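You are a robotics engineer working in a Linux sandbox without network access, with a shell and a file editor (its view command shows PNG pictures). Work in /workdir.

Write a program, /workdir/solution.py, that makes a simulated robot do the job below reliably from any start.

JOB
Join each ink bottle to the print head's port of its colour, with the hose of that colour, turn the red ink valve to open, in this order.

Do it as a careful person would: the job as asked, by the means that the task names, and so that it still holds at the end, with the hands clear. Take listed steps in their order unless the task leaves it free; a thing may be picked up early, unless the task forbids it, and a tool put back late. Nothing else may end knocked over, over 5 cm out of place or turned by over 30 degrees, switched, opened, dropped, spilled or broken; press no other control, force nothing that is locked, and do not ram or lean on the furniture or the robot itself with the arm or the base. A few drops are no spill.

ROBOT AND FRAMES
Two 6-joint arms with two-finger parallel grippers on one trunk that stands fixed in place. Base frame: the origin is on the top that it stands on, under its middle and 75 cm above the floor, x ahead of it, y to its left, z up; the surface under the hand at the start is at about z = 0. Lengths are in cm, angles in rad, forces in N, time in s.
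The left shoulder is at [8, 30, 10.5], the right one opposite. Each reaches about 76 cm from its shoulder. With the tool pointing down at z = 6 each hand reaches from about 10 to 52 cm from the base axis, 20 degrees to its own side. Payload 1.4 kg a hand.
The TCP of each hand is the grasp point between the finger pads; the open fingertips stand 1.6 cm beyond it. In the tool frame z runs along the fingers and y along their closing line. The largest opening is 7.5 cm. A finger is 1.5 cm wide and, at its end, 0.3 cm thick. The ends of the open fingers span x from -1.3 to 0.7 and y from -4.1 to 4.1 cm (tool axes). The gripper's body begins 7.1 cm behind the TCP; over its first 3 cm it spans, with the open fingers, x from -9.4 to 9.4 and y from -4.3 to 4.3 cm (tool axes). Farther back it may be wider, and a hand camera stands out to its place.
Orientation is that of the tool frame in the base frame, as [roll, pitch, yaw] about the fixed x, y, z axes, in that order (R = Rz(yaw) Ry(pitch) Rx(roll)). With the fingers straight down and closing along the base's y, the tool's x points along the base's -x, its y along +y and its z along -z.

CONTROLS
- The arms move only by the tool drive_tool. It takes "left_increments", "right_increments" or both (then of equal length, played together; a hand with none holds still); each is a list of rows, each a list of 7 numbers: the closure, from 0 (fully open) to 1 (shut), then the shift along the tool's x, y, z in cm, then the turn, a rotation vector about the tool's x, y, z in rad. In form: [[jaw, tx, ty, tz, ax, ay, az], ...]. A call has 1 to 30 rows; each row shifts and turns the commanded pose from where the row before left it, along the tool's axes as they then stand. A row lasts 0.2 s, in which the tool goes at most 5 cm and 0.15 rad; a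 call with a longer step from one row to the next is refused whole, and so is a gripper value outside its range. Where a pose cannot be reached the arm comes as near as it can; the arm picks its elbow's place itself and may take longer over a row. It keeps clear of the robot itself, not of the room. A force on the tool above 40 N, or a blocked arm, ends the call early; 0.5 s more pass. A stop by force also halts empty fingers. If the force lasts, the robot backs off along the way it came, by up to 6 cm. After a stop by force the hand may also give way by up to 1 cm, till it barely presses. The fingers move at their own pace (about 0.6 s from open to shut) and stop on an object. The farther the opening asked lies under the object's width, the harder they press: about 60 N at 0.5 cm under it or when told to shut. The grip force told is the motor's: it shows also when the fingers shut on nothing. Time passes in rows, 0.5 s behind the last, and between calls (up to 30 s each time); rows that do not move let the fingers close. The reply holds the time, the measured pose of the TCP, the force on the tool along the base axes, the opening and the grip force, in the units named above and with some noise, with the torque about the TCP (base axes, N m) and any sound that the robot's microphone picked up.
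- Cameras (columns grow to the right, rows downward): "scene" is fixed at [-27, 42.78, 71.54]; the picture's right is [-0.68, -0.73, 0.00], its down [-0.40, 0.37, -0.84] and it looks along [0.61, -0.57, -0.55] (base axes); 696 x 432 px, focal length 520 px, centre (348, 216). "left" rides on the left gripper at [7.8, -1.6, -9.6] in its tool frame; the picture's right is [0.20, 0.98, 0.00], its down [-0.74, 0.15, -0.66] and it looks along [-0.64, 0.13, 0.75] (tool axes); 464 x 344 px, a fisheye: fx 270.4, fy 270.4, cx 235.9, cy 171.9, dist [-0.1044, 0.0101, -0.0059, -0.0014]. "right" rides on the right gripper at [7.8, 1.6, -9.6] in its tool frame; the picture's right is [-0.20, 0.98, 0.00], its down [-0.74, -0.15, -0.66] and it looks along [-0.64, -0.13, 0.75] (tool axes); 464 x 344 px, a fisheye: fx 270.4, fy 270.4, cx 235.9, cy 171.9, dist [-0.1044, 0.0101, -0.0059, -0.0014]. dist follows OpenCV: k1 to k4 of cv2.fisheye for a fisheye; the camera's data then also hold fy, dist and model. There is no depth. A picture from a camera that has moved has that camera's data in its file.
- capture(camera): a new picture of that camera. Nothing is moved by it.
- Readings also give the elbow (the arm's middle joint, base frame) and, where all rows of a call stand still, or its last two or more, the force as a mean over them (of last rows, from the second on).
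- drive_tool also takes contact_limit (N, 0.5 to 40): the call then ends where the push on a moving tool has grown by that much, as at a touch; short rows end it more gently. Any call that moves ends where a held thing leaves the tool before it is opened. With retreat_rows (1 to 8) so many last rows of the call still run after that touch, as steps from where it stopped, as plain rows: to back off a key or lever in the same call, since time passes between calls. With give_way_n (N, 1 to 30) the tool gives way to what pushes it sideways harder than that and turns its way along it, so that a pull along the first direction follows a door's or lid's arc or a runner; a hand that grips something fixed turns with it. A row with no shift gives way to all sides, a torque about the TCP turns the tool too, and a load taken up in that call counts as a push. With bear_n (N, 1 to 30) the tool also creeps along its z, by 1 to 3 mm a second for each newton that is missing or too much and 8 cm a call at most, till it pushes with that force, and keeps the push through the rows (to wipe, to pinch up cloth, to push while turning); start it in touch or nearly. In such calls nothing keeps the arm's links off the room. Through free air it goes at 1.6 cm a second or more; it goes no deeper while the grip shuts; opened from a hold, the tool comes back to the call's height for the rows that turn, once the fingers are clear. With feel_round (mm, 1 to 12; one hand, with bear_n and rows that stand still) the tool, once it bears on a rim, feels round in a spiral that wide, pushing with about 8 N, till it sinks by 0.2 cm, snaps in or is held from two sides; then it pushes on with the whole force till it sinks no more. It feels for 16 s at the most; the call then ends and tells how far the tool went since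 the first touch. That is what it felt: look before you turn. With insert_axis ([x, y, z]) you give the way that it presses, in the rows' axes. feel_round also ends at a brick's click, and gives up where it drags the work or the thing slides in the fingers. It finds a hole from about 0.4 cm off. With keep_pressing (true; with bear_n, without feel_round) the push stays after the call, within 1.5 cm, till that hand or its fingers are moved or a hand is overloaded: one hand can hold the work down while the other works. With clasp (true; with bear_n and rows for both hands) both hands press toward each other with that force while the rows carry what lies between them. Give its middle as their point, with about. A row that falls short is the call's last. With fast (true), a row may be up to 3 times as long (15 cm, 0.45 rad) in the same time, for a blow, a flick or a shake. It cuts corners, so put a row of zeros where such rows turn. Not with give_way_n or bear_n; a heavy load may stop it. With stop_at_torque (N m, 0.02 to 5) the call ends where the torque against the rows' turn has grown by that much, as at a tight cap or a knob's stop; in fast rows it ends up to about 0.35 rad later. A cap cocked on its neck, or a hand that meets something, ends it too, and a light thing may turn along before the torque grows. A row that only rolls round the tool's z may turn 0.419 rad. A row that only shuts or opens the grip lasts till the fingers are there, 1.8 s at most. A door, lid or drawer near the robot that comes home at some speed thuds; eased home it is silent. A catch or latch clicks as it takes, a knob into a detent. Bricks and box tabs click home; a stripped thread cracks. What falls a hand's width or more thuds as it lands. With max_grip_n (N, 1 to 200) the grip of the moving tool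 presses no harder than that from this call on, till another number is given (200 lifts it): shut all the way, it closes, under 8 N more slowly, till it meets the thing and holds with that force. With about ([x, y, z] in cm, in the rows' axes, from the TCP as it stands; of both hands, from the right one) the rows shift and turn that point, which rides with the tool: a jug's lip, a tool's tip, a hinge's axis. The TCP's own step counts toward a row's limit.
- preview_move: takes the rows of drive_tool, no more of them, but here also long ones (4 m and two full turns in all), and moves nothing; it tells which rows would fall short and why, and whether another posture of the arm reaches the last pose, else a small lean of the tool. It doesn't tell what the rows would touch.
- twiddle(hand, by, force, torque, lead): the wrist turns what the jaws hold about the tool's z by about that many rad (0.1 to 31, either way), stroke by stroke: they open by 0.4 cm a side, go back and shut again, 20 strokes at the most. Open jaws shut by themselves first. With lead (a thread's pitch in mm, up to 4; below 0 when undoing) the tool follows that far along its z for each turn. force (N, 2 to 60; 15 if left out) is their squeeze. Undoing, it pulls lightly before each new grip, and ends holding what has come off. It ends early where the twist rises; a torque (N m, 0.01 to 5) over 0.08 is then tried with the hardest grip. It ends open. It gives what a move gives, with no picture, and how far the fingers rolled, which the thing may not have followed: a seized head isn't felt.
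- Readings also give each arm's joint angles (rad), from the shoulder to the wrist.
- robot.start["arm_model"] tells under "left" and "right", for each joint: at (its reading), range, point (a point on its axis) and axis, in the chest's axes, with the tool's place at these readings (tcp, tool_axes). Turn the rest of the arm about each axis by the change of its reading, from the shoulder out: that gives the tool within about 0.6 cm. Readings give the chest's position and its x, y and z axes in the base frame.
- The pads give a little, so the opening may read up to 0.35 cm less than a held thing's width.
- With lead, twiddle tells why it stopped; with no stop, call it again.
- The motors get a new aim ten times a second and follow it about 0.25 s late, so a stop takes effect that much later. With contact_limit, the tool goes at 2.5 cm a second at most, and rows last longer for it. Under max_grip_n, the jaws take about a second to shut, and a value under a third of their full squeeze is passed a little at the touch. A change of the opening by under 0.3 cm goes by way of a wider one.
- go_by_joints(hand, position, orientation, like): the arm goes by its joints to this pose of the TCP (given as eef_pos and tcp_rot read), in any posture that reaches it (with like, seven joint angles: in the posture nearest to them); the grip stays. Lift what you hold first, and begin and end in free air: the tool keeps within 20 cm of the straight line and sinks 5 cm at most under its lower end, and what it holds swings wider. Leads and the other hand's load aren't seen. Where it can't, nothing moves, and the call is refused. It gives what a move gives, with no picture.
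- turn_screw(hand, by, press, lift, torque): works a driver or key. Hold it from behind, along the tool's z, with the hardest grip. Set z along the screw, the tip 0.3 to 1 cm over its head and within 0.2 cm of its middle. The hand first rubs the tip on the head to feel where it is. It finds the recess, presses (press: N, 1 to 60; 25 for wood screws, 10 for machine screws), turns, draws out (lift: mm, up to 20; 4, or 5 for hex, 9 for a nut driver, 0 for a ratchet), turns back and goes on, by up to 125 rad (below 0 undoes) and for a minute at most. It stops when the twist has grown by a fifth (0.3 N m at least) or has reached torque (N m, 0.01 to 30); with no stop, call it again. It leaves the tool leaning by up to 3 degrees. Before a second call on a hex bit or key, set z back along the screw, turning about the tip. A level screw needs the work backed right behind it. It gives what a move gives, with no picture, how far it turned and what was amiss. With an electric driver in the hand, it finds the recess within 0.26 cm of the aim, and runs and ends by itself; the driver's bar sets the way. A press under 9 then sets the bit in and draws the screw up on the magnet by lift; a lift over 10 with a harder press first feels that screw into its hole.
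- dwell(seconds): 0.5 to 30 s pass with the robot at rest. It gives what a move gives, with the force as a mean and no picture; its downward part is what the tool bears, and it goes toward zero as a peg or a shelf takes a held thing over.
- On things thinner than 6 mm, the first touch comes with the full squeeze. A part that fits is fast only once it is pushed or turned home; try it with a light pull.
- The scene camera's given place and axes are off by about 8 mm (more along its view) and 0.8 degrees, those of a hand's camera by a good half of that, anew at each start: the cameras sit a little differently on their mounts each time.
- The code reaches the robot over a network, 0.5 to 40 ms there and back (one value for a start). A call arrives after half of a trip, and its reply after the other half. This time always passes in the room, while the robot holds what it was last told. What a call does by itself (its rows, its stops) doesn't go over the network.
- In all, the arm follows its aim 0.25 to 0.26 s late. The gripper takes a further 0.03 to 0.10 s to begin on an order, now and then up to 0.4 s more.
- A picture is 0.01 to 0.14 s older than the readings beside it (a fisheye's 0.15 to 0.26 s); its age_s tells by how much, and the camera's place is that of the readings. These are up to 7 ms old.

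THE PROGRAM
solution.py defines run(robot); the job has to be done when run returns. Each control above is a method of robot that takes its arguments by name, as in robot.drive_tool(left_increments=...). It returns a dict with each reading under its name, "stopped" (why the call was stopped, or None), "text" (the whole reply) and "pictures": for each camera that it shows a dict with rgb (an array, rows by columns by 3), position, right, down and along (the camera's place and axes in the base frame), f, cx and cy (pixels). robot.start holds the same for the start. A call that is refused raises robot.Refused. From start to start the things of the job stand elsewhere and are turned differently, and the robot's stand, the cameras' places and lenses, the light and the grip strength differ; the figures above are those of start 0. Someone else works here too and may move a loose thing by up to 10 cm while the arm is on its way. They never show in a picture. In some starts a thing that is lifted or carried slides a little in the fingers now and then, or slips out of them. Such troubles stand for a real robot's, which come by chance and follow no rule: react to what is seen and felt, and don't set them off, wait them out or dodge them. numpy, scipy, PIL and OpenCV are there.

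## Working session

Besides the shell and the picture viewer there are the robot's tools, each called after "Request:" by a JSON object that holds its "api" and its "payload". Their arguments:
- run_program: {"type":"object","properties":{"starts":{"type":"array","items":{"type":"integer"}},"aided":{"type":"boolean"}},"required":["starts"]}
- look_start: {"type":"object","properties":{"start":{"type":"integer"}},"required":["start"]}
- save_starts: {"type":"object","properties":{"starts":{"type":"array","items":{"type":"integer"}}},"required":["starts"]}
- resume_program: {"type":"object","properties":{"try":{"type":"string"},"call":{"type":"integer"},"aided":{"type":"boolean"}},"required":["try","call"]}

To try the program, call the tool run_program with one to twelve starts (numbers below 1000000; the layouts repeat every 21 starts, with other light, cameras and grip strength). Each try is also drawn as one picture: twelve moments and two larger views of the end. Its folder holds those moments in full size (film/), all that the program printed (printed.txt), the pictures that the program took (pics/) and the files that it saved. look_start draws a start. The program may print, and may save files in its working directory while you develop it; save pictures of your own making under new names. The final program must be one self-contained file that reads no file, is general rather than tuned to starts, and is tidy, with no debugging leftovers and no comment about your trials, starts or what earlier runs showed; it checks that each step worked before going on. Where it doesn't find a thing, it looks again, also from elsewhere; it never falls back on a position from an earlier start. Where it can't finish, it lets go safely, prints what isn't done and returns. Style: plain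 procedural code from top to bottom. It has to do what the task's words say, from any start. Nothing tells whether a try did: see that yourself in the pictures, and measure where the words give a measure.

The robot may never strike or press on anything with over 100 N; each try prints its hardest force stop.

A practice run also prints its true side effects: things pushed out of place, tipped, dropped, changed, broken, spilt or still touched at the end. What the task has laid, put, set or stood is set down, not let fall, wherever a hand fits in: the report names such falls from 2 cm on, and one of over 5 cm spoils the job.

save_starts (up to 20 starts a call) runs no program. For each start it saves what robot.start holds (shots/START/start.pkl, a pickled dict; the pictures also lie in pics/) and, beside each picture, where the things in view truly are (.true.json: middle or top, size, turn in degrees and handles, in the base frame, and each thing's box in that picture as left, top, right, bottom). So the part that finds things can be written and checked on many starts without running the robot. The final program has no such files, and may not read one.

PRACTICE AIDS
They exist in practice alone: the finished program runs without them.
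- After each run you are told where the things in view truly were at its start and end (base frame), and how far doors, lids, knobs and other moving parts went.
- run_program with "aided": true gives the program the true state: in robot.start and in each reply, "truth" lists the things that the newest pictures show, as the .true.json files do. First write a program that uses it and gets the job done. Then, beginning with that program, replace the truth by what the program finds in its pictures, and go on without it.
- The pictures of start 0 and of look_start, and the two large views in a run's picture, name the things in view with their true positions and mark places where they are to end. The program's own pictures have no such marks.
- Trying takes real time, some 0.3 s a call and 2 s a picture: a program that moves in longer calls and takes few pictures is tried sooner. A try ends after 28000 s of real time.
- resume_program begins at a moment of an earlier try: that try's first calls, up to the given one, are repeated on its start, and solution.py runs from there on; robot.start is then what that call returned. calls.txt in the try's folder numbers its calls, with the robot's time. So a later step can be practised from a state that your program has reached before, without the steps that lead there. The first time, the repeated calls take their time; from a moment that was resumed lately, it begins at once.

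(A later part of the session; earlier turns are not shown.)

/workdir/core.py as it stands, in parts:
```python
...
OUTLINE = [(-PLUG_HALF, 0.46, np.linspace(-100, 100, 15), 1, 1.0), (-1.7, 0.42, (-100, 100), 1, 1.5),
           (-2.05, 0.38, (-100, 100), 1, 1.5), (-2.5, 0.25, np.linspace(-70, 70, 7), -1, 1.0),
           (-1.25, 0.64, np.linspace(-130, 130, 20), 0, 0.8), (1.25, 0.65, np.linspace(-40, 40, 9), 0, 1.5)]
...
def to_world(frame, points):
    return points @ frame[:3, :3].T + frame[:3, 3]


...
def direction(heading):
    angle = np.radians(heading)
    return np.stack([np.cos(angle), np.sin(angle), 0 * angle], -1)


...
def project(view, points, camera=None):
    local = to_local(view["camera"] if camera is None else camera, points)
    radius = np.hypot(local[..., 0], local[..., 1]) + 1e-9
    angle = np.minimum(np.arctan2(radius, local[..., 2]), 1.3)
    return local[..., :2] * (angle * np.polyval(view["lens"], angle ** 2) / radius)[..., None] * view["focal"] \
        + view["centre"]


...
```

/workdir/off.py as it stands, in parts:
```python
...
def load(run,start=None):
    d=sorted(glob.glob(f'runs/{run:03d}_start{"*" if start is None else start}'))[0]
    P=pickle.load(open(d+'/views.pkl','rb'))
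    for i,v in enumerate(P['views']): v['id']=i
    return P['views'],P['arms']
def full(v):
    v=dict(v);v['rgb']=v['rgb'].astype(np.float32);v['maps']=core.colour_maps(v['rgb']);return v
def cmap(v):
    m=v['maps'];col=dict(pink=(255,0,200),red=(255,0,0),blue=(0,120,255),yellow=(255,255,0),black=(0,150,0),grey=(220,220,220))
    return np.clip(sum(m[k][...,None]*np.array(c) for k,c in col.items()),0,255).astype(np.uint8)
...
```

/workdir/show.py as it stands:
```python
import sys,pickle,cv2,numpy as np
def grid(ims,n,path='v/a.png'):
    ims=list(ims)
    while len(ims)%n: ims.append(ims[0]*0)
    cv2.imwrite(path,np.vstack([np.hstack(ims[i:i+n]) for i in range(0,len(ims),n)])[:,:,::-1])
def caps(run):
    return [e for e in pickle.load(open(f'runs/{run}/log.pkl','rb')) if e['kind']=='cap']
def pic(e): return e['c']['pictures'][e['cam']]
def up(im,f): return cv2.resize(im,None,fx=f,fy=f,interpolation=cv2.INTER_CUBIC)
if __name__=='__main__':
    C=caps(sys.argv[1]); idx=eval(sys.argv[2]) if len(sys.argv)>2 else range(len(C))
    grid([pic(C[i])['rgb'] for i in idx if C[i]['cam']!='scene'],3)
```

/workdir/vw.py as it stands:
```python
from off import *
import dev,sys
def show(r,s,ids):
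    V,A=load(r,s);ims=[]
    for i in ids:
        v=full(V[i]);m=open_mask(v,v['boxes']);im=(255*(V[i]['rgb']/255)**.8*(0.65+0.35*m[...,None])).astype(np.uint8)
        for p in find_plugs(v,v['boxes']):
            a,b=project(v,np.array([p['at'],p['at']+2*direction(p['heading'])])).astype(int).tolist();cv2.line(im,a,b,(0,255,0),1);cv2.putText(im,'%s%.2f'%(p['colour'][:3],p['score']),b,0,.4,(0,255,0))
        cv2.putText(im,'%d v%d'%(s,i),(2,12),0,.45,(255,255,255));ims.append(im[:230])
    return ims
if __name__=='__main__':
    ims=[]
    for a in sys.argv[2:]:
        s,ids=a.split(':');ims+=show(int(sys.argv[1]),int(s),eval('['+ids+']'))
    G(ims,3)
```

Request:
{"api": "run_program", "payload": {"starts": [35,36,37,38,39,40,41,23], "aided": true}}

```text
start 35: the program ran to its end; ended at 681 s after 399 calls; force stops 0; side effects: none; picture: runs/026_start35/film.png
truly, at the start (base frame, cm): yellow ink hose middle [14.2, -10.2, 0.3]; yellow hose plug middle [12.5, 17.3, 0.6], turned -176.0 degrees; yellow hose plug middle [16.7, -37.7, 0.6], turned 1.0 degrees; grey ink hose middle [14.6, -20.7, 0.4]; grey hose plug middle [17.5, 6.7, 0.6], turned 178.0 degrees; grey hose plug middle [13.5, -48.0, 0.6], turned 9.0 degrees; blue ink hose middle [23.3, -24.5, 0.3]; blue hose plug middle [27.6, 2.8, 0.7], turned -171.0 degrees; blue hose plug middle [19.4, -51.9, 0.6], turned -8.0 degrees; black ink hose middle [27.3, -13.9, 0.3]; black hose plug middle [24.2, 13.6, 0.7], turned 172.0 degrees; black hose plug middle [30.4, -41.4, 0.7], turned 10.0 degrees; pink ink hose middle [35.9, -27.0, 0.3]; pink hose plug middle [40.2, 0.4, 0.6], turned 171.0 degrees; pink hose plug middle [31.9, -54.4, 0.6], turned -8.0 degrees; red ink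 valve middle [42.7, 10.5, 4.6], turned to 0.0 degrees (shut 0.0, open 90.0)
truly, at the end (base frame, cm): yellow ink hose middle [30.9, -28.4, 2.1]; yellow hose plug middle [43.7, -13.3, 4.0], turned -84.0 degrees; yellow hose plug middle [43.7, -42.3, 4.0], turned 94.0 degrees; grey ink hose middle [29.8, -27.0, 1.7]; grey hose plug middle [43.7, -18.1, 4.0], turned -89.0 degrees; grey hose plug middle [43.7, -34.7, 4.0], turned -92.0 degrees; blue ink hose middle [34.8, -24.8, 1.8]; blue hose plug middle [43.7, -3.7, 4.0], turned -90.0 degrees; blue hose plug middle [43.7, -46.1, 4.0], turned 87.0 degrees; black ink hose middle [34.5, -18.9, 1.6]; black hose plug middle [43.7, 1.1, 4.0], turned -90.0 degrees; black hose plug middle [43.7, -38.5, 4.0], turned 86.0 degrees; pink ink hose middle [30.2, -19.5, 1.7]; pink hose plug middle [43.7, -8.5, 4.0], turned 90.0 degrees; pink hose plug middle [43.7, -30.9, 4.0], turned 94.0 degrees; red ink valve middle [43.0, 10.8, 4.6], turned to 90.0 degrees (shut 0.0, open 90.0)
truly, parts that move: red ink valve turns from 0 (shut) to 90 (open) degrees: 0 at the start, 0 to 90 on the way, 90 at the end
All five hoses are joined and the valve is open.

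start 36: the program ran to its end; ended at 735 s after 419 calls; force stops 0; side effects: none; picture: runs/026_start36/film.png
truly, at the start (base frame, cm): yellow ink hose middle [18.0, -24.5, 0.3]; yellow hose plug middle [17.8, 3.2, 0.6], turned 180.0 degrees; yellow hose plug middle [18.4, -52.2, 0.6], turned 1.0 degrees; grey ink hose middle [26.5, -13.8, 0.3]; grey hose plug middle [30.3, 13.4, 0.6], turned -5.0 degrees; grey hose plug middle [22.5, -41.1, 0.6], turned 177.0 degrees; blue ink hose middle [25.8, -14.1, 0.4]; blue hose plug middle [22.8, 13.4, 0.6], turned 179.0 degrees; blue hose plug middle [28.6, -41.4, 0.6], turned -6.0 degrees; black ink hose middle [40.4, -26.5, 0.3]; black hose plug middle [39.8, 1.2, 0.6], turned -179.0 degrees; black hose plug middle [41.3, -54.2, 0.6], turned 2.0 degrees; pink ink hose middle [35.3, -17.0, 0.3]; pink hose plug middle [36.4, 10.6, 0.6], turned 177.0 degrees; pink hose plug middle [34.4, -44.7, 0.6], turned -1.0 degrees; red ink valve middle [42.7, 10.5, 4.6], turned to 0.0 degrees (shut 0.0, open 90.0)
truly, at the end (base frame, cm): yellow ink hose middle [30.9, -28.5, 2.1]; yellow hose plug middle [43.7, -13.3, 4.0], turned -83.0 degrees; yellow hose plug middle [43.7, -42.3, 4.0], turned 94.0 degrees; grey ink hose middle [29.9, -25.2, 1.7]; grey hose plug middle [43.7, -18.1, 4.0], turned -88.0 degrees; grey hose plug middle [43.6, -34.7, 4.0], turned -99.0 degrees; blue ink hose middle [34.6, -25.2, 2.6]; blue hose plug middle [43.7, -3.7, 4.0], turned -86.0 degrees; blue hose plug middle [43.7, -46.1, 4.0], turned 94.0 degrees; black ink hose middle [33.7, -19.0, 1.6]; black hose plug middle [43.7, 1.1, 4.0], turned 90.0 degrees; black hose plug middle [43.7, -38.5, 4.0], turned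 91.0 degrees; pink ink hose middle [30.3, -20.7, 1.5]; pink hose plug middle [43.7, -8.5, 4.0], turned -83.0 degrees; pink hose plug middle [43.7, -30.9, 4.0], turned 96.0 degrees; red ink valve middle [43.0, 10.8, 4.6], turned to 90.0 degrees (shut 0.0, open 90.0)
truly, parts that move: red ink valve turns from 0 (shut) to 90 (open) degrees: 0 at the start, 0 to 90 on the way, 90 at the end
All five hoses are joined and the valve is open.

start 37: the program ran to its end; ended at 789 s after 462 calls; force stops 0; side effects: none; picture: runs/026_start37/film.png
truly, at the start (base frame, cm): yellow ink hose middle [10.8, -11.2, 0.3]; yellow hose plug middle [7.9, 16.4, 0.6], turned -174.0 degrees; yellow hose plug middle [13.8, -38.7, 0.6], turned 7.0 degrees; grey ink hose middle [16.8, -19.6, 0.3]; grey hose plug middle [16.3, 8.1, 0.6], turned -179.0 degrees; grey hose plug middle [17.5, -47.3, 0.6], turned 2.0 degrees; blue ink hose middle [32.1, -13.1, 0.4]; blue hose plug middle [34.2, 14.2, 0.6], turned 1.0 degrees; blue hose plug middle [26.9, -40.2, 0.6], turned 172.0 degrees; black ink hose middle [38.1, -29.9, 0.3]; black hose plug middle [37.6, -2.2, 0.6], turned -179.0 degrees; black hose plug middle [38.8, -57.6, 0.6], turned 2.0 degrees; pink ink hose middle [29.3, -19.1, 0.3]; pink hose plug middle [30.0, 8.5, 0.6], turned 172.0 degrees; pink hose plug middle [29.3, -46.7, 0.6], turned 0.0 degrees; red ink valve middle [42.7, 10.5, 4.6], turned to 0.0 degrees (shut 0.0, open 90.0)
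truly, at the end (base frame, cm): yellow ink hose middle [30.9, -28.4, 2.1]; yellow hose plug middle [43.7, -13.3, 4.0], turned -90.0 degrees; yellow hose plug middle [43.7, -42.3, 4.0], turned -93.0 degrees; grey ink hose middle [29.8, -26.9, 1.7]; grey hose plug middle [43.7, -18.1, 4.0], turned 86.0 degrees; grey hose plug middle [43.7, -34.7, 4.0], turned 93.0 degrees; blue ink hose middle [34.5, -24.8, 2.1]; blue hose plug middle [43.7, -3.7, 4.0], turned -93.0 degrees; blue hose plug middle [43.7, -46.1, 4.0], turned 92.0 degrees; black ink hose middle [34.2, -19.5, 2.0]; black hose plug middle [43.7, 1.1, 4.0], turned -90.0 degrees; black hose plug middle [43.7, -38.5, 4.0], turned 98.0 degrees; pink ink hose middle [30.3, -20.6, 1.4]; pink hose plug middle [43.7, -8.5, 4.0], turned -88.0 degrees; pink hose plug middle [43.7, -30.9, 4.0], turned 95.0 degrees; red ink valve middle [43.0, 10.8, 4.6], turned to 90.0 degrees (shut 0.0, open 90.0)
truly, parts that move: red ink valve turns from 0 (shut) to 90 (open) degrees: 0 at the start, 0 to 90 on the way, 90 at the end
Trying again: a pose was out of reach
Trying again: a pose was out of reach
Trying again: a pose was out of reach
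All five hoses are joined and the valve is open.

start 38: the program ran to its end; ended at 858 s after 518 calls; force stops 0; side effects: none; picture: runs/026_start38/film.png
truly, at the start (base frame, cm): yellow ink hose middle [22.4, -25.1, 0.4]; yellow hose plug middle [16.3, -2.1, 0.7], turned -129.0 degrees; yellow hose plug middle [13.6, -49.8, 0.6], turned -25.0 degrees; grey ink hose middle [15.0, -18.4, 0.4]; grey hose plug middle [8.8, 8.2, 0.6], turned -179.0 degrees; grey hose plug middle [24.9, -44.2, 0.7], turned 16.0 degrees; blue ink hose middle [19.1, -14.7, 0.3]; blue hose plug middle [25.3, 12.1, 0.6], turned 170.0 degrees; blue hose plug middle [12.6, -41.4, 0.6], turned -5.0 degrees; black ink hose middle [33.5, -29.4, 0.3]; black hose plug middle [31.8, -1.8, 0.6], turned -177.0 degrees; black hose plug middle [35.3, -57.0, 0.6], turned 4.0 degrees; pink ink hose middle [41.8, -26.6, 0.3]; pink hose plug middle [38.6, 0.9, 0.6], turned -173.0 degrees; pink hose plug middle [45.6, -54.0, 0.6], turned 15.0 degrees; red ink valve middle [42.7, 10.5, 4.6], turned to 0.0 degrees (shut 0.0, open 90.0)
truly, at the end (base frame, cm): yellow ink hose middle [30.9, -28.0, 1.8]; yellow hose plug middle [43.7, -13.3, 4.0], turned -87.0 degrees; yellow hose plug middle [43.7, -42.3, 4.0], turned 87.0 degrees; grey ink hose middle [29.7, -26.7, 1.9]; grey hose plug middle [43.7, -18.1, 4.0], turned 89.0 degrees; grey hose plug middle [43.7, -34.7, 4.0], turned 91.0 degrees; blue ink hose middle [34.4, -25.1, 2.3]; blue hose plug middle [43.7, -3.7, 4.0], turned -89.0 degrees; blue hose plug middle [43.7, -46.1, 4.0], turned -91.0 degrees; black ink hose middle [33.8, -19.0, 1.9]; black hose plug middle [43.7, 1.1, 4.0], turned -89.0 degrees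; black hose plug middle [43.7, -38.5, 4.0], turned 92.0 degrees; pink ink hose middle [30.4, -19.2, 1.3]; pink hose plug middle [43.7, -8.5, 4.0], turned 89.0 degrees; pink hose plug middle [43.7, -30.9, 4.0], turned 91.0 degrees; red ink valve middle [43.0, 10.8, 4.6], turned to 90.0 degrees (shut 0.0, open 90.0)
truly, parts that move: red ink valve turns from 0 (shut) to 90 (open) degrees: 0 at the start, 0 to 90 on the way, 90 at the end
Trying again: the fingers missed a plug
Trying again: the fingers missed a plug
All five hoses are joined and the valve is open.

start 39: the program ran to its end; ended at 728 s after 415 calls; force stops 0; side effects: none; picture: runs/026_start39/film.png
truly, at the start (base frame, cm): yellow ink hose middle [11.2, -18.0, 0.3]; yellow hose plug middle [9.3, 9.6, 0.6], turned -176.0 degrees; yellow hose plug middle [13.4, -45.6, 0.6], turned 5.0 degrees; grey ink hose middle [28.6, -13.7, 0.3]; grey hose plug middle [34.2, 13.5, 0.6], turned 170.0 degrees; grey hose plug middle [23.3, -40.8, 0.6], turned -11.0 degrees; blue ink hose middle [33.1, -23.5, 0.5]; blue hose plug middle [42.1, 2.3, 0.6], turned 171.0 degrees; blue hose plug middle [26.8, -49.8, 0.6], turned 1.0 degrees; black ink hose middle [29.4, -26.0, 0.4]; black hose plug middle [19.0, -1.1, 0.6], turned -143.0 degrees; black hose plug middle [32.9, -53.2, 0.6], turned 0.0 degrees; pink ink hose middle [40.4, -28.8, 0.3]; pink hose plug middle [32.8, -2.8, 0.6], turned -150.0 degrees; pink hose plug middle [43.6, -56.0, 0.6], turned 10.0 degrees; red ink valve middle [42.7, 10.5, 4.6], turned to 0.0 degrees (shut 0.0, open 90.0)
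truly, at the end (base frame, cm): yellow ink hose middle [30.9, -28.5, 2.0]; yellow hose plug middle [43.7, -13.3, 4.0], turned 87.0 degrees; yellow hose plug middle [43.7, -42.3, 4.0], turned 92.0 degrees; grey ink hose middle [29.9, -25.0, 1.6]; grey hose plug middle [43.7, -18.1, 4.0], turned 87.0 degrees; grey hose plug middle [43.7, -34.7, 4.0], turned 91.0 degrees; blue ink hose middle [34.5, -25.3, 2.2]; blue hose plug middle [43.7, -3.7, 4.0], turned -88.0 degrees; blue hose plug middle [43.7, -46.1, 4.0], turned 91.0 degrees; black ink hose middle [33.7, -19.6, 2.2]; black hose plug middle [43.7, 1.1, 4.0], turned -90.0 degrees; black hose plug middle [43.7, -38.5, 4.0], turned 99.0 degrees; pink ink hose middle [32.2, -20.8, 1.7]; pink hose plug middle [43.7, -8.5, 4.0], turned -90.0 degrees; pink hose plug middle [43.7, -30.9, 4.0], turned 90.0 degrees; red ink valve middle [43.0, 10.8, 4.6], turned to 90.0 degrees (shut 0.0, open 90.0)
truly, parts that move: red ink valve turns from 0 (shut) to 90 (open) degrees: 0 at the start, 0 to 90 on the way, 90 at the end
All five hoses are joined and the valve is open.

start 40: the program ran to its end; ended at 805 s after 467 calls; force stops 0; side effects: none; picture: runs/026_start40/film.png
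truly, at the start (base frame, cm): yellow ink hose middle [27.5, -32.3, 0.3]; yellow hose plug middle [25.2, -5.0, 0.6], turned 173.0 degrees; yellow hose plug middle [33.3, -59.3, 0.6], turned 14.0 degrees; grey ink hose middle [18.1, -12.7, 0.3]; grey hose plug middle [21.6, 14.6, 0.6], turned 179.0 degrees; grey hose plug middle [15.3, -40.1, 0.6], turned -4.0 degrees; blue ink hose middle [28.0, -11.3, 0.3]; blue hose plug middle [27.1, 16.4, 0.6], turned -179.0 degrees; blue hose plug middle [29.9, -38.8, 0.6], turned 8.0 degrees; black ink hose middle [20.3, -17.8, 0.4]; black hose plug middle [14.3, 9.2, 0.6], turned -168.0 degrees; black hose plug middle [24.9, -45.1, 0.6], turned 9.0 degrees; pink ink hose middle [39.1, -24.4, 0.3]; pink hose plug middle [42.1, 3.1, 0.6], turned 173.0 degrees; pink hose plug middle [36.2, -52.0, 0.6], turned -6.0 degrees; red ink valve middle [42.7, 10.5, 4.6], turned to 0.0 degrees (shut 0.0, open 90.0)
truly, at the end (base frame, cm): yellow ink hose middle [31.1, -28.2, 1.4]; yellow hose plug middle [43.7, -13.3, 4.0], turned 90.0 degrees; yellow hose plug middle [43.7, -42.3, 4.0], turned 94.0 degrees; grey ink hose middle [29.8, -26.8, 1.6]; grey hose plug middle [43.7, -18.1, 4.0], turned 79.0 degrees; grey hose plug middle [43.7, -34.7, 4.0], turned 98.0 degrees; blue ink hose middle [34.9, -25.0, 1.8]; blue hose plug middle [43.7, -3.7, 4.0], turned -90.0 degrees; blue hose plug middle [43.7, -46.1, 4.0], turned -57.0 degrees; black ink hose middle [33.4, -19.0, 2.2]; black hose plug middle [43.7, 1.1, 4.0], turned -147.0 degrees; black hose plug middle [43.7, -38.5, 4.0], turned 92.0 degrees; pink ink hose middle [31.3, -22.8, 1.9]; pink hose plug middle [43.7, -8.5, 4.0], turned 92.0 degrees; pink hose plug middle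 [43.7, -30.9, 4.0], turned 93.0 degrees; red ink valve middle [43.0, 10.8, 4.6], turned to 90.0 degrees (shut 0.0, open 90.0)
truly, parts that move: red ink valve turns from 0 (shut) to 90 (open) degrees: 0 at the start, 0 to 90 on the way, 90 at the end
Trying again: a pose was out of reach
Trying again: a pose was out of reach
All five hoses are joined and the valve is open.

start 41: the program ran to its end; ended at 786 s after 457 calls; force stops 0; side effects: none; picture: runs/026_start41/film.png
truly, at the start (base frame, cm): yellow ink hose middle [13.4, -22.1, 0.3]; yellow hose plug middle [17.0, 5.3, 0.6], turned 172.0 degrees; yellow hose plug middle [9.9, -49.6, 0.6], turned -7.0 degrees; grey ink hose middle [32.8, -14.1, 0.3]; grey hose plug middle [36.2, 13.1, 0.6], turned -178.0 degrees; grey hose plug middle [29.2, -41.3, 0.6], turned -5.0 degrees; blue ink hose middle [24.3, -15.6, 0.3]; blue hose plug middle [27.5, 11.9, 0.6], turned 173.0 degrees; blue hose plug middle [21.3, -43.1, 0.6], turned -6.0 degrees; black ink hose middle [41.7, -26.9, 0.3]; black hose plug middle [41.4, 0.8, 0.6], turned -180.0 degrees; black hose plug middle [42.2, -54.6, 0.6], turned 1.0 degrees; pink ink hose middle [34.1, -22.4, 0.4]; pink hose plug middle [27.9, 4.5, 0.6], turned -166.0 degrees; pink hose plug middle [36.1, -49.8, 0.6], turned -3.0 degrees; red ink valve middle [42.7, 10.5, 4.6], turned to 0.0 degrees (shut 0.0, open 90.0)
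truly, at the end (base frame, cm): yellow ink hose middle [30.9, -28.4, 2.1]; yellow hose plug middle [43.7, -13.3, 4.0], turned -88.0 degrees; yellow hose plug middle [43.7, -42.3, 4.0], turned 92.0 degrees; grey ink hose middle [30.6, -23.5, 1.5]; grey hose plug middle [43.7, -18.1, 4.0], turned 86.0 degrees; grey hose plug middle [43.7, -34.7, 4.0], turned 93.0 degrees; blue ink hose middle [34.6, -25.1, 2.6]; blue hose plug middle [43.7, -3.7, 4.0], turned -90.0 degrees; blue hose plug middle [43.7, -46.1, 4.0], turned -94.0 degrees; black ink hose middle [33.6, -18.8, 1.9]; black hose plug middle [43.7, 1.1, 4.0], turned -75.0 degrees; black hose plug middle [43.7, -38.5, 4.0], turned 91.0 degrees; pink ink hose middle [30.2, -19.8, 1.6]; pink hose plug middle [43.7, -8.5, 4.0], turned -87.0 degrees; pink hose plug middle [43.7, -30.9, 4.0], turned 93.0 degrees; red ink valve middle [43.0, 10.8, 4.6], turned to 90.0 degrees (shut 0.0, open 90.0)
truly, parts that move: red ink valve turns from 0 (shut) to 90 (open) degrees: 0 at the start, 0 to 90 on the way, 90 at the end
Trying again: no plug was found within reach
Trying again: a plug was not where it had been seen
All five hoses are joined and the valve is open.

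start 23: the program ran to its end; ended at 679 s after 394 calls; force stops 0; side effects: none; picture: runs/026_start23/film.png
truly, at the start (base frame, cm): yellow ink hose middle [22.8, -32.9, 0.4]; yellow hose plug middle [19.8, -5.4, 0.6], turned -177.0 degrees; yellow hose plug middle [27.6, -60.1, 0.6], turned 9.0 degrees; grey ink hose middle [26.1, -13.5, 0.3]; grey hose plug middle [30.3, 13.8, 0.6], turned 174.0 degrees; grey hose plug middle [22.1, -40.9, 0.6], turned -6.0 degrees; blue ink hose middle [17.4, -16.3, 0.3]; blue hose plug middle [19.4, 11.3, 0.6], turned 175.0 degrees; blue hose plug middle [15.6, -43.9, 0.6], turned -3.0 degrees; black ink hose middle [29.9, -21.2, 0.4]; black hose plug middle [27.2, 6.2, 0.7], turned -7.0 degrees; black hose plug middle [31.1, -48.8, 0.6], turned -177.0 degrees; pink ink hose middle [28.9, -17.0, 0.4]; pink hose plug middle [23.8, 10.1, 0.6], turned -179.0 degrees; pink hose plug middle [35.5, -43.9, 0.6], turned 13.0 degrees; red ink valve middle [42.7, 10.5, 4.6], turned to 0.0 degrees (shut 0.0, open 90.0)
truly, at the end (base frame, cm): yellow ink hose middle [31.0, -28.7, 1.7]; yellow hose plug middle [43.7, -13.3, 4.0], turned 88.0 degrees; yellow hose plug middle [43.7, -42.3, 4.0], turned 92.0 degrees; grey ink hose middle [30.2, -24.4, 1.6]; grey hose plug middle [43.7, -18.1, 4.0], turned -81.0 degrees; grey hose plug middle [43.7, -34.7, 4.0], turned 91.0 degrees; blue ink hose middle [34.6, -25.1, 3.0]; blue hose plug middle [43.7, -3.7, 4.0], turned -87.0 degrees; blue hose plug middle [43.7, -46.1, 4.0], turned 94.0 degrees; black ink hose middle [33.6, -19.1, 2.1]; black hose plug middle [43.7, 1.1, 4.0], turned 90.0 degrees; black hose plug middle [43.7, -38.5, 4.0], turned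 91.0 degrees; pink ink hose middle [30.2, -20.2, 1.6]; pink hose plug middle [43.7, -8.5, 4.0], turned -85.0 degrees; pink hose plug middle [43.7, -30.9, 4.0], turned 94.0 degrees; red ink valve middle [43.0, 10.8, 4.6], turned to 90.0 degrees (shut 0.0, open 90.0)
truly, parts that move: red ink valve turns from 0 (shut) to 90 (open) degrees: 0 at the start, 0 to 90 on the way, 90 at the end
All five hoses are joined and the valve is open.
```

```bash
cd /workdir; cp -r src src_026; python3 summ.py 26 | cut -c1-300; grep -h -B2 -A1 "reply" runs/026*/dev.txt | grep -v "truth-mine" | cut -c1-270
```

```text
runs/026_start23/dev.txt
  v101 blu (17 -3 96) .00 [-.29 -.05 .14] 1.16 L38.5 T[ .02 -.07 . ]90 SNAP | DONE | 678s real 987 cpu 33
runs/026_start35/dev.txt
  v65 gre (12 -48 279) .00 U(0,0,38.0,.4,-10,1.2) [-.32 .13 .2 ] 1.12 L37.5 T[-.17 .03 .06]90 SNAP
  v71 yel (15 -38 273) .03 U(0,0,38.0,.4,-20,1.2) [-.36 .42 .2 ] 1.12 L37.4 T[-.2 .05 .01]89 SNAP
  v101 yel (13 -4 87) .00 [-.3 -.02 .04] 1.15 L37.5 T[-.15 -.06 .09]89 SNAP | DONE | 681s real 963 cpu 34
runs/026_start36/dev.txt
  v47 bla (39 -54 272) .00 U(0,0,38.0,.4,10,1.2) [-.29 .13 .31] 1.13 L36.8 T[ .05 .04 -.04]89 SNAP
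  v83 pin (34 14 91) .00 [-.28 -.01 .24] 1.15 | put down [28.57 7.28
  v87 bla (38 6 94) .00 U(0,0,38.0,.4,-10,1.2) [-.32 -.02 .2 ] 1.15 L37.6 T[ .09 -.05 -.01]90 SNAP
  v105 yel (15 -1 94) .00 [-.19 .03 .1 ] 1.15 L37.8 T[-.03 .03 .14]90 SNAP | DONE | 734s real 1020 cpu 36
runs/026_start37/dev.txt
  v47 bla (40 -57 273) .00 [-.33 -.05 .13] 1.12 L37.0 T[.06 .06 .06]90 SNAP | reply ["right hand out of reach, approached as far | a pose was out of reach
  v58 pin (30 -47 269) .00 [-.46 -.3 .05] 1.16 L36.4 T[-.05 .01 -.08]89 SNAP | reply ["right hand out of reach, approached as far | a pose was out of reach
  v69 blu (28 -39 274) .00 [-.47 -.22 .07] 1.16 L37.3 T[ .15 .08 -.1 ]90 SNAP | reply ["right hand out of reach, approached as far | a pose was out of reach
  v86 yel (14 -39 277) .20 U(0,0,38.0,.4,-30,1.2) [-.36 .06 .48] 1.16 L36.8 T[-.08 .04 . ]90 SNAP
  v92 bla (39 4 87) .00 [-.51 -.14 .05] 1.16 | put down [27.18 3.29
  v120 yel (13 -4 98) .00 [-.23 -.07 .03] 1.12 L36.8 T[.04 .04 .07]89 SNAP | DONE | 788s real 1078 cpu 41
runs/026_start38/dev.txt
  v47 pin (45 -54 285) .00 U(0,0,38.0,.4,30,1.2) [-.19 -.03 .66] 1.1 L38.8 T[ .11 .03 -.03]91 SNAP
  v71 blu (12 -42 263) .32 U(0,0,38.0,.4,-30,1.2) [-.29 .36 .43] 1.15 L35.8 T[-.05 .09 -.04]89 SNAP
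  v77 pin (39 11 90) .00 U(0,0,38.0,4.2,-10,.6) [-4.13 .22 .16] .18 | the fingers missed a plug
  v86 pin (39 12 89) .00 U(0,0,38.0,4.2,-10,.6) [-3.32 .07 .35] .0 | the fingers missed a plug
  v95 bla (31 1 93) .00 [-.33 -.11 .06] 1.15 | put down [27.57 2.2
  v105 blu (21 -2 90) .00 [-.3 -.14 .12] 1.12 | put down [17.31 -6.59
  v109 gre (9 3 112) .00 U(0,0,38.0,.4,10,1.2) [-.35 .15 .16] 1.15 L37.9 T[-.23 .02 .07]90 SNAP
  v115 pin (38 12 85) .02 U(0,0,20,3.5,-10,.6) [-3.66 .41 .02] .26 | put down [31.95 6.94
  v131 blu (17 -4 102) .00 [-.27 -.05 .1 ] 1.12 L38.3 T[ .04 -.05 -. ]90 SNAP | DONE | 857s real 1143 cpu 49
runs/026_start39/dev.txt
  v47 pin (44 -56 281) .00 U(0,0,38.0,.4,10,1.2) [-.6 -.13 .25] 1.13 L35.4 T[-.06 .05 .01]88 SNAP
  v83 blu (41 0 70) .08 U(0,0,38.0,.4,-10,1.2) [-.22 -.15 .26] 1.13 | put down [25.16 -3.11
  v105 yel (11 -3 110) .00 [-.33 -.13 .12] 1.13 L37.7 T[-.13 -.02 -. ]90 SNAP | DONE | 728s real 1054 cpu 36
runs/026_start40/dev.txt
  v65 gre (16 -40 265) .00 U(0,0,38.0,.4,-10,1.2) [-.45 -.22 . ] 1.16 L38.1 T[-.1 .12 .05]91 SNAP
  v71 blu (31 -38 277) .28 [-.17 .31 .47] 1.16 L40.8 T[ .77 .18 -.18]91 MISS L42.4 T[ .64 .26 -.01]94 MISS L40.5 T[.43 .18 .06]94 MISS | put down [ 28.38 -44.35
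  v88 pin (43 6 104) .11 U(0,0,38.0,.4,-20,.6) [-.29 -.17 .84] 1.09 L36.2 T[-.12 .12 -.03]90 SNAP
  v100 yel (25 -2 88) .00 [-.26 -.1 .06] 1.16 L38.5 T[-.21 .02 .08]90 SNAP | reply ["right hand out of reach, approached as far | a pose was out of reach
  v111 gre (21 9 91) .00 [-.33 -.13 .14] 1.12 L37.7 T[-.22 .02 .05]89 SNAP | reply ["right hand out of reach, approached as far | a pose was out of reach
  v122 bla (16 3 108) .00 [-.4 -.05 .04] 1.12 L37.0 T[-.17 -.14 .03]89 SNAP | DONE | 804s real 1216 cpu 41
runs/026_start41/dev.txt
  v53 bla (41 -55 271) .00 U(0,0,38.0,.4,20,1.2) [-.38 .11 .37] 1.12 L37.7 T[ .14 -. -.09]90 SNAP
  v65 blu (21 -44 267) .00 [-.4 -.02 .07] 1.16 L39.0 T[ .16 -.02 .02]91 SNAP | no plug was found within reach
  v79 yel (9 -50 264) .00 [-.37 -.06 .06] 1.16 L37.3 T[-.1 .08 -.08]90 SNAP | a plug was not where it had been seen
  v94 bla (41 4 93) .04 U(0,0,38.0,.4,-20,1.2) [-.45 .08 .37] 1.16 | put down [20.61 2.53
  v122 yel (15 -1 100) .00 [-.29 -.06 .13] 1.16 L38.9 T[-.18 .04 -. ]90 SNAP | DONE | 785s real 1078 cpu 38
[c150 v49 227s] pushed [ 0.94 -0.13 -0.12] [-4.   0.4 -0.7] SNAP
[c151 v49 229s] reply ["right hand out of reach, approached as far as the arm can: row 1 (row 1: the arm can't take that pose from this posture; short by 0.0 cm and 0.07 rad)"]
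[c151 v49 229s] PRINT Trying again: a pose was out of reach
--
[c185 v60 290s] pushed [ 1.06 -0.03  0.06] [-5.2  0.4 -3. ] SNAP
[c186 v60 292s] reply ["right hand out of reach, approached as far as the arm can: row 1 (row 1: the arm can't take that pose from this posture; short by 0.0 cm and 0.052 rad)"]
[c186 v60 292s] PRINT Trying again: a pose was out of reach
--
[c222 v71 358s] pushed [ 0.93 -0.06  0.05] [-5.7  1.   0.5] SNAP
[c223 v71 359s] reply ["right hand out of reach, approached as far as the arm can: row 1 (row 1: the arm can't take that pose from this posture; short by 0.0 cm and 0.07 rad)"]
[c223 v71 359s] PRINT Trying again: a pose was out of reach
--
[c360 v102 613s] pushed [ 1.19 -0.14 -0.16] [-3.2 -1.4 -2.1] SNAP
[c361 v102 614s] reply ["right hand out of reach, approached as far as the arm can: row 1 (row 1: the arm can't take that pose from this posture; short by 0.0 cm and 0.07 rad)"]
[c361 v102 614s] PRINT Trying again: a pose was out of reach
--
[c397 v113 680s] pushed [ 1.22 -0.08  0.01] [-1.2 -0.8 -4.5] SNAP
[c398 v113 681s] reply ["right hand out of reach, approached as far as the arm can: row 1 (row 1: the arm can't take that pose from this posture; short by 0.0 cm and 0.052 rad)"]
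[c398 v113 681s] PRINT Trying again: a pose was out of reach
```

```bash
cd /workdir && grep "seen\|close\|put down\|PRINT" runs/026_start41/dev.txt | sed -n 9,22p | cut -c1-260; python3 vw.py 26 41:83,85,94,69,70 38:77
```

```text
[c226 v70 367s] seen []
[c226 v70 367s] PRINT Trying again: no plug was found within reach
[c244 v78 391s] seen [('yellow', [9.0, -50.0], 260, 0.81, 0.04)]
[c249 v79 398s] close look yellow [  8.54 -50.26   0.65] 264.0 score 1.00 crowd 0.00 moved 0.08 (0, 0, 38.0, 0.4, 0, 1.2) open 2.5 True side 0
[c267 v84 435s] seen [('black', [41.0, 4.0], 91, 0.84, 0.03), ('grey', [35.0, 12.0], 81, 0.96, 0.01), ('pink', [29.0, 12.0], 99, 0.94, 0.0), ('blue', [25.0, -1.0], 86, 0.98, 0.08), ('yellow', [15.0, -0.0], 99, 0.98, 0.0)]
[c272 v85 441s] PRINT Trying again: a plug was not where it had been seen
[c292 v93 476s] seen [('black', [41.0, 4.0], 91, 0.96, 0.01), ('pink', [29.0, 12.0], 99, 0.99, 0.0), ('blue', [24.0, -1.0], 86, 0.96, 0.02), ('yellow', [15.0, -0.0], 99, 0.97, 0.0), ('grey', [31.0, -25.0], 101, 0.74, 0.12)]
[c298 v94 485s] close look black [41.05  3.68  0.65] 93.0 score 0.93 crowd 0.04 moved 0.06 (0, 0, 38.0, 0.4, -20, 1.2) open 2.5 True side 20
[c303 v94 491s] put down [20.61  2.53  0.  ] 74.52688947939806
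[c313 v97 511s] seen [('grey', [35.0, 11.0], 73, 0.93, 0.02), ('blue', [24.0, -1.0], 87, 0.98, 0.1), ('black', [20.0, 4.0], 108, 0.87, 0.0), ('yellow', [15.0, -0.0], 97, 0.97, 0.0), ('black', [28.0, -20.0], 95, 0.77, 0.34)]
[c319 v98 522s] close look grey [35.15 10.53  0.65] 74.0 score 1.00 crowd 0.00 moved 0.17 (0, 0, 38.0, 0.4, 0, 1.2) open 2.5 True side 0
[c336 v103 554s] seen [('pink', [29.0, 10.0], 70, 0.95, 0.0), ('blue', [24.0, -2.0], 75, 0.97, 0.04), ('black', [20.0, 4.0], 95, 0.93, 0.0), ('yellow', [15.0, -0.0], 98, 0.97, 0.0)]
[c341 v104 560s] close look pink [28.71  9.8   0.65] 71.0 score 1.00 crowd 0.00 moved 0.10 (0, 0, 38.0, 0.4, 0, 1.2) open 2.5 True side 0
[c360 v109 599s] seen [('black', [20.0, 4.0], 90, 0.95, 0.0), ('blue', [23.0, -3.0], 70, 0.99, 0.08), ('yellow', [15.0, -0.0], 99, 0.97, 0.0)]
```

View /workdir/v/a.png

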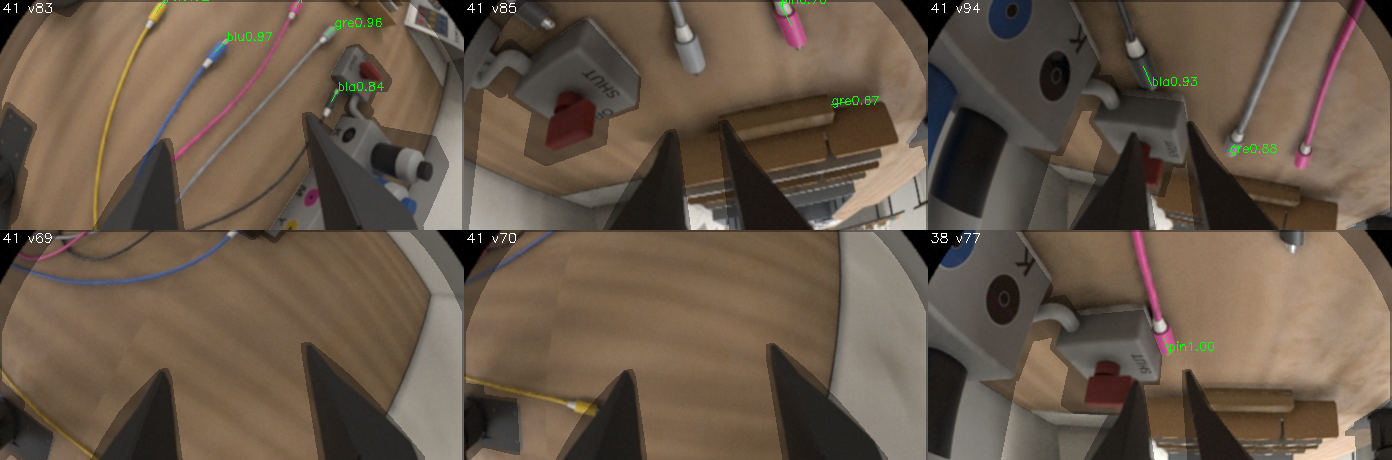

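```bash
cd /workdir && cat > t.py <<'E'
from off import *
ims=[]
for r,s in [(26,41),(26,38),(26,35),(23,12),(23,0),(26,40)]:
    V,A=load(r,s);W=[]
    for v in V:
        if v['hand']!='right': continue
        logs=np.log(cv2.GaussianBlur(v['rgb'].astype(np.float32),(0,0),.7)+6);u=logs[:150:2,70:-70:2].reshape(-1,3);w=u[:,0]-u[:,2]
        ref=np.median(u[abs(w-np.percentile(w,88))<.2],axis=0);W.append((v['id'],ref[0]-ref[2],ref[1],ref[0]-ref[1]))
    W=np.array(W);m=np.median(W[:,1]);print(s,'warmth',np.percentile(W[:,1],[0,5,25,50,75,95,100]),'light',np.percentile(W[:,2],[0,50,100]),[(int(a),round(b-m,2)) for a,b,_,_ in W if abs(b-m)>.1])
    if s==41: ims+=[cmap(full(V[i])) for i in (85,94,84)]
G(ims,3)
E
python3 t.py
```

```text
41 warmth [0.48 0.51 0.52 0.54 0.55 0.56 0.83] light [3.74 4.42 4.7 ] [(85, np.float64(0.29))]
38 warmth [0.45 0.5  0.51 0.53 0.54 0.56 0.56] light [4.43 4.58 4.88] []
35 warmth [0.62 0.62 0.64 0.65 0.66 0.67 0.69] light [4.33 4.55 4.8 ] []
12 warmth [0.47 0.48 0.48 0.5  0.51 0.52 0.53] light [4.48 4.68 4.9 ] []
0 warmth [0.53 0.55 0.57 0.58 0.59 0.61 0.62] light [4.46 4.72 4.94] []
40 warmth [0.52 0.57 0.59 0.6  0.61 0.62 0.63] light [4.33 4.56 4.78] []
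```

View /workdir/v/a.png

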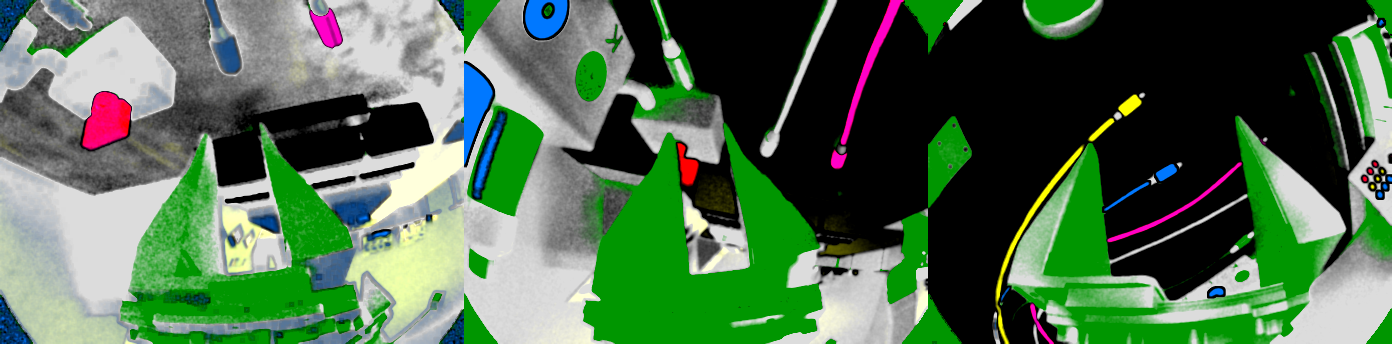

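```bash
cd /workdir && grep " v7[1-8] " runs/026_start40/dev.txt | cut -c1-170; grep -B6 -A8 "held lean 4[5-9]" runs/023_start11/dev.txt | cut -c1-170 | head -20; python3 - <<'E'
from off import *
ims=[]
V,A=load(26,40)
for i in (71,72,74,76,66):
    v=full(V[i]);im=(255*(V[i]['rgb']/255)**.8).astype(np.uint8);x0,y0=150,20
    im=cv2.resize(im[y0:y0+150,x0:x0+160],None,fx=3,fy=3,interpolation=cv2.INTER_CUBIC)
    if 'grip' in v:
        for a,r,ts,s,w in OUTLINE:
            for t in ts:
                p=project(v,to_world(v['tool']@v['grip'],np.array([a,0,0])+r*direction(t)[::-1]));cv2.circle(im,((p-[x0,y0]+.5)*3).astype(int).tolist(),1,(0,255,0),-1)
    ims.append(im)
G(ims,3)
E
```

```text
[c237 v71 378s] close look blue [ 30.52 -38.14   0.65] 277.0 score 0.86 crowd 0.28 moved 0.23 (0, 0, 38.0, 0.4, 0, 1.2) open 2.5 True side 0
[c240 v71 383s] shut [-0.17  0.31  0.47] 1.16
[c243 v72 390s] grip [0.09 0.02 0.11 1.57 2.81] edges 1.23 collar 1.72
[c243 v72 390s]   truth-mine [ 0.71  0.19 -0.14] tilt 90 mine -1.4
[c243 v72 390s] held lean 40.8 [-0.29 -0.05 -0.24]
[c244 v72 393s] run-up [-0.04  0.07  0.1 ]
[c245 v72 396s] run-up [-0.06  0.03  0.02]
[c246 v73 396s]   truth-mine [ 0.77  0.18 -0.18] tilt 91 mine -0.3
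[c247 v73 401s] pushed [-0.55 -0.01 -0.44] [-10.7   0.8   2.4] no snap
[c248 v73 403s] pushed [-2.    0.16 -0.19] [ 1.8 -0.6 -1. ] no snap
[c250 v74 404s] grip [-0.28 -0.11 -0.18  1.57 -0.57] edges 1.13 collar 1.63
[c250 v74 404s]   truth-mine [0.59 0.2  0.04] tilt 93 mine -1.6
[c250 v74 404s] held lean 42.4 [-0.46  0.02 -0.12]
[c251 v74 408s] run-up [0.02 0.09 0.06]
[c252 v74 411s] run-up [ 0.07 -0.06  0.03]
[c253 v75 411s]   truth-mine [ 0.64  0.26 -0.01] tilt 94 mine -0.2
[c254 v75 416s] pushed [-0.4  -0.14 -0.61] [-6.4  0.   1.7] no snap
[c255 v75 418s] pushed [-1.93 -0.14  0.01] [ 1.9 -1.4 -0.5] no snap
[c257 v76 419s] grip [-0.34 -0.04 -0.09 -1.95  0.2 ] edges 1.23 collar 1.78
[c257 v76 419s]   truth-mine [0.47 0.23 0.04] tilt 96 mine 1.9
[c257 v76 419s] held lean 40.5 [-0.6   0.01 -0.14]
[c258 v76 423s] run-up [ 0.01 -0.12  0.01]
[c259 v76 426s] run-up [0.08 0.03 0.01]
[c260 v77 426s]   truth-mine [0.43 0.18 0.06] tilt 94 mine 0.1
[c261 v77 431s] pushed [-0.26 -0.05 -0.35] [-8.8  1.2  0.6] no snap
[c262 v77 433s] pushed [-2.16  0.12 -0.19] [ 2.3 -1.4 -0.5] no snap
[c264 v78 434s] grip [-0.16 -0.04 -0.15 -1.93  0.  ] edges 1.20 collar 1.75
[c264 v78 434s]   truth-mine [0.3  0.15 0.03] tilt 95 mine 1.7
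[c265 v78 434s] put down [ 28.38 -44.35   0.  ] -74.75485877623235
[c383 v106 662s] pushed [ 0.9  -0.05  0.03] [-5.3 -0.3 -1.1] SNAP
[c391 v109 675s] seen [('blue', [21.0, -7.0], 85, 0.97, 0.02)]
[c395 v110 681s] close look blue [20.52 -7.06  0.65] 85.0 score 0.98 crowd 0.00 moved 0.48 open 2.5 True side 0
[c398 v110 686s] shut [-0.75 -0.17 -0.05] 1.15
[c401 v111 692s] grip [ 0.   -0.03 -0.16  8.43 -4.32] edges 0.88 collar 0.78
[c401 v111 692s]   truth-mine [ 0.71 -0.01  0.17] tilt 89 mine -8.5
[c401 v111 692s] held lean 46.4 [-0.64  0.07 -0.45]
[c402 v111 696s] run-up [-0.07 -0.27 -0.24]
[c403 v111 700s] run-up [-0.05 -0.33 -0.17]
[c404 v111 703s] run-up [-0.03 -0.24 -0.17]
[c405 v111 706s] run-up [-0.02 -0.16 -0.27]
[c406 v112 706s]   truth-mine [0.73 0.04 0.27] tilt 97 mine -1.0
[c407 v112 711s] pushed [ 0.27 -0.25 -0.47] [-6.2 -1.8  0.3] SNAP
[c411 v113 717s] collars rack [ 0.32  0.15 -0.01 -0.12  0.17  0.15  0.14  0.12  0.08  0.06] 0.87/1.13/1.00 1.07/1.24/0.99 1.00/1.13/1.00 1.10/1.17/1.00 0.26/0.60/1.00
[c413 v114 719s] collars rack [ 0.14  0.06 -0.19 -0.33 -0.01  0.03 -0.01  0.    0.02  0.06] 0.80/1.02/0.86 0.82/1.05/0.67 1.00/1.17/1.00 1.31/1.35/1.00 0.34/0.79/1.00
```

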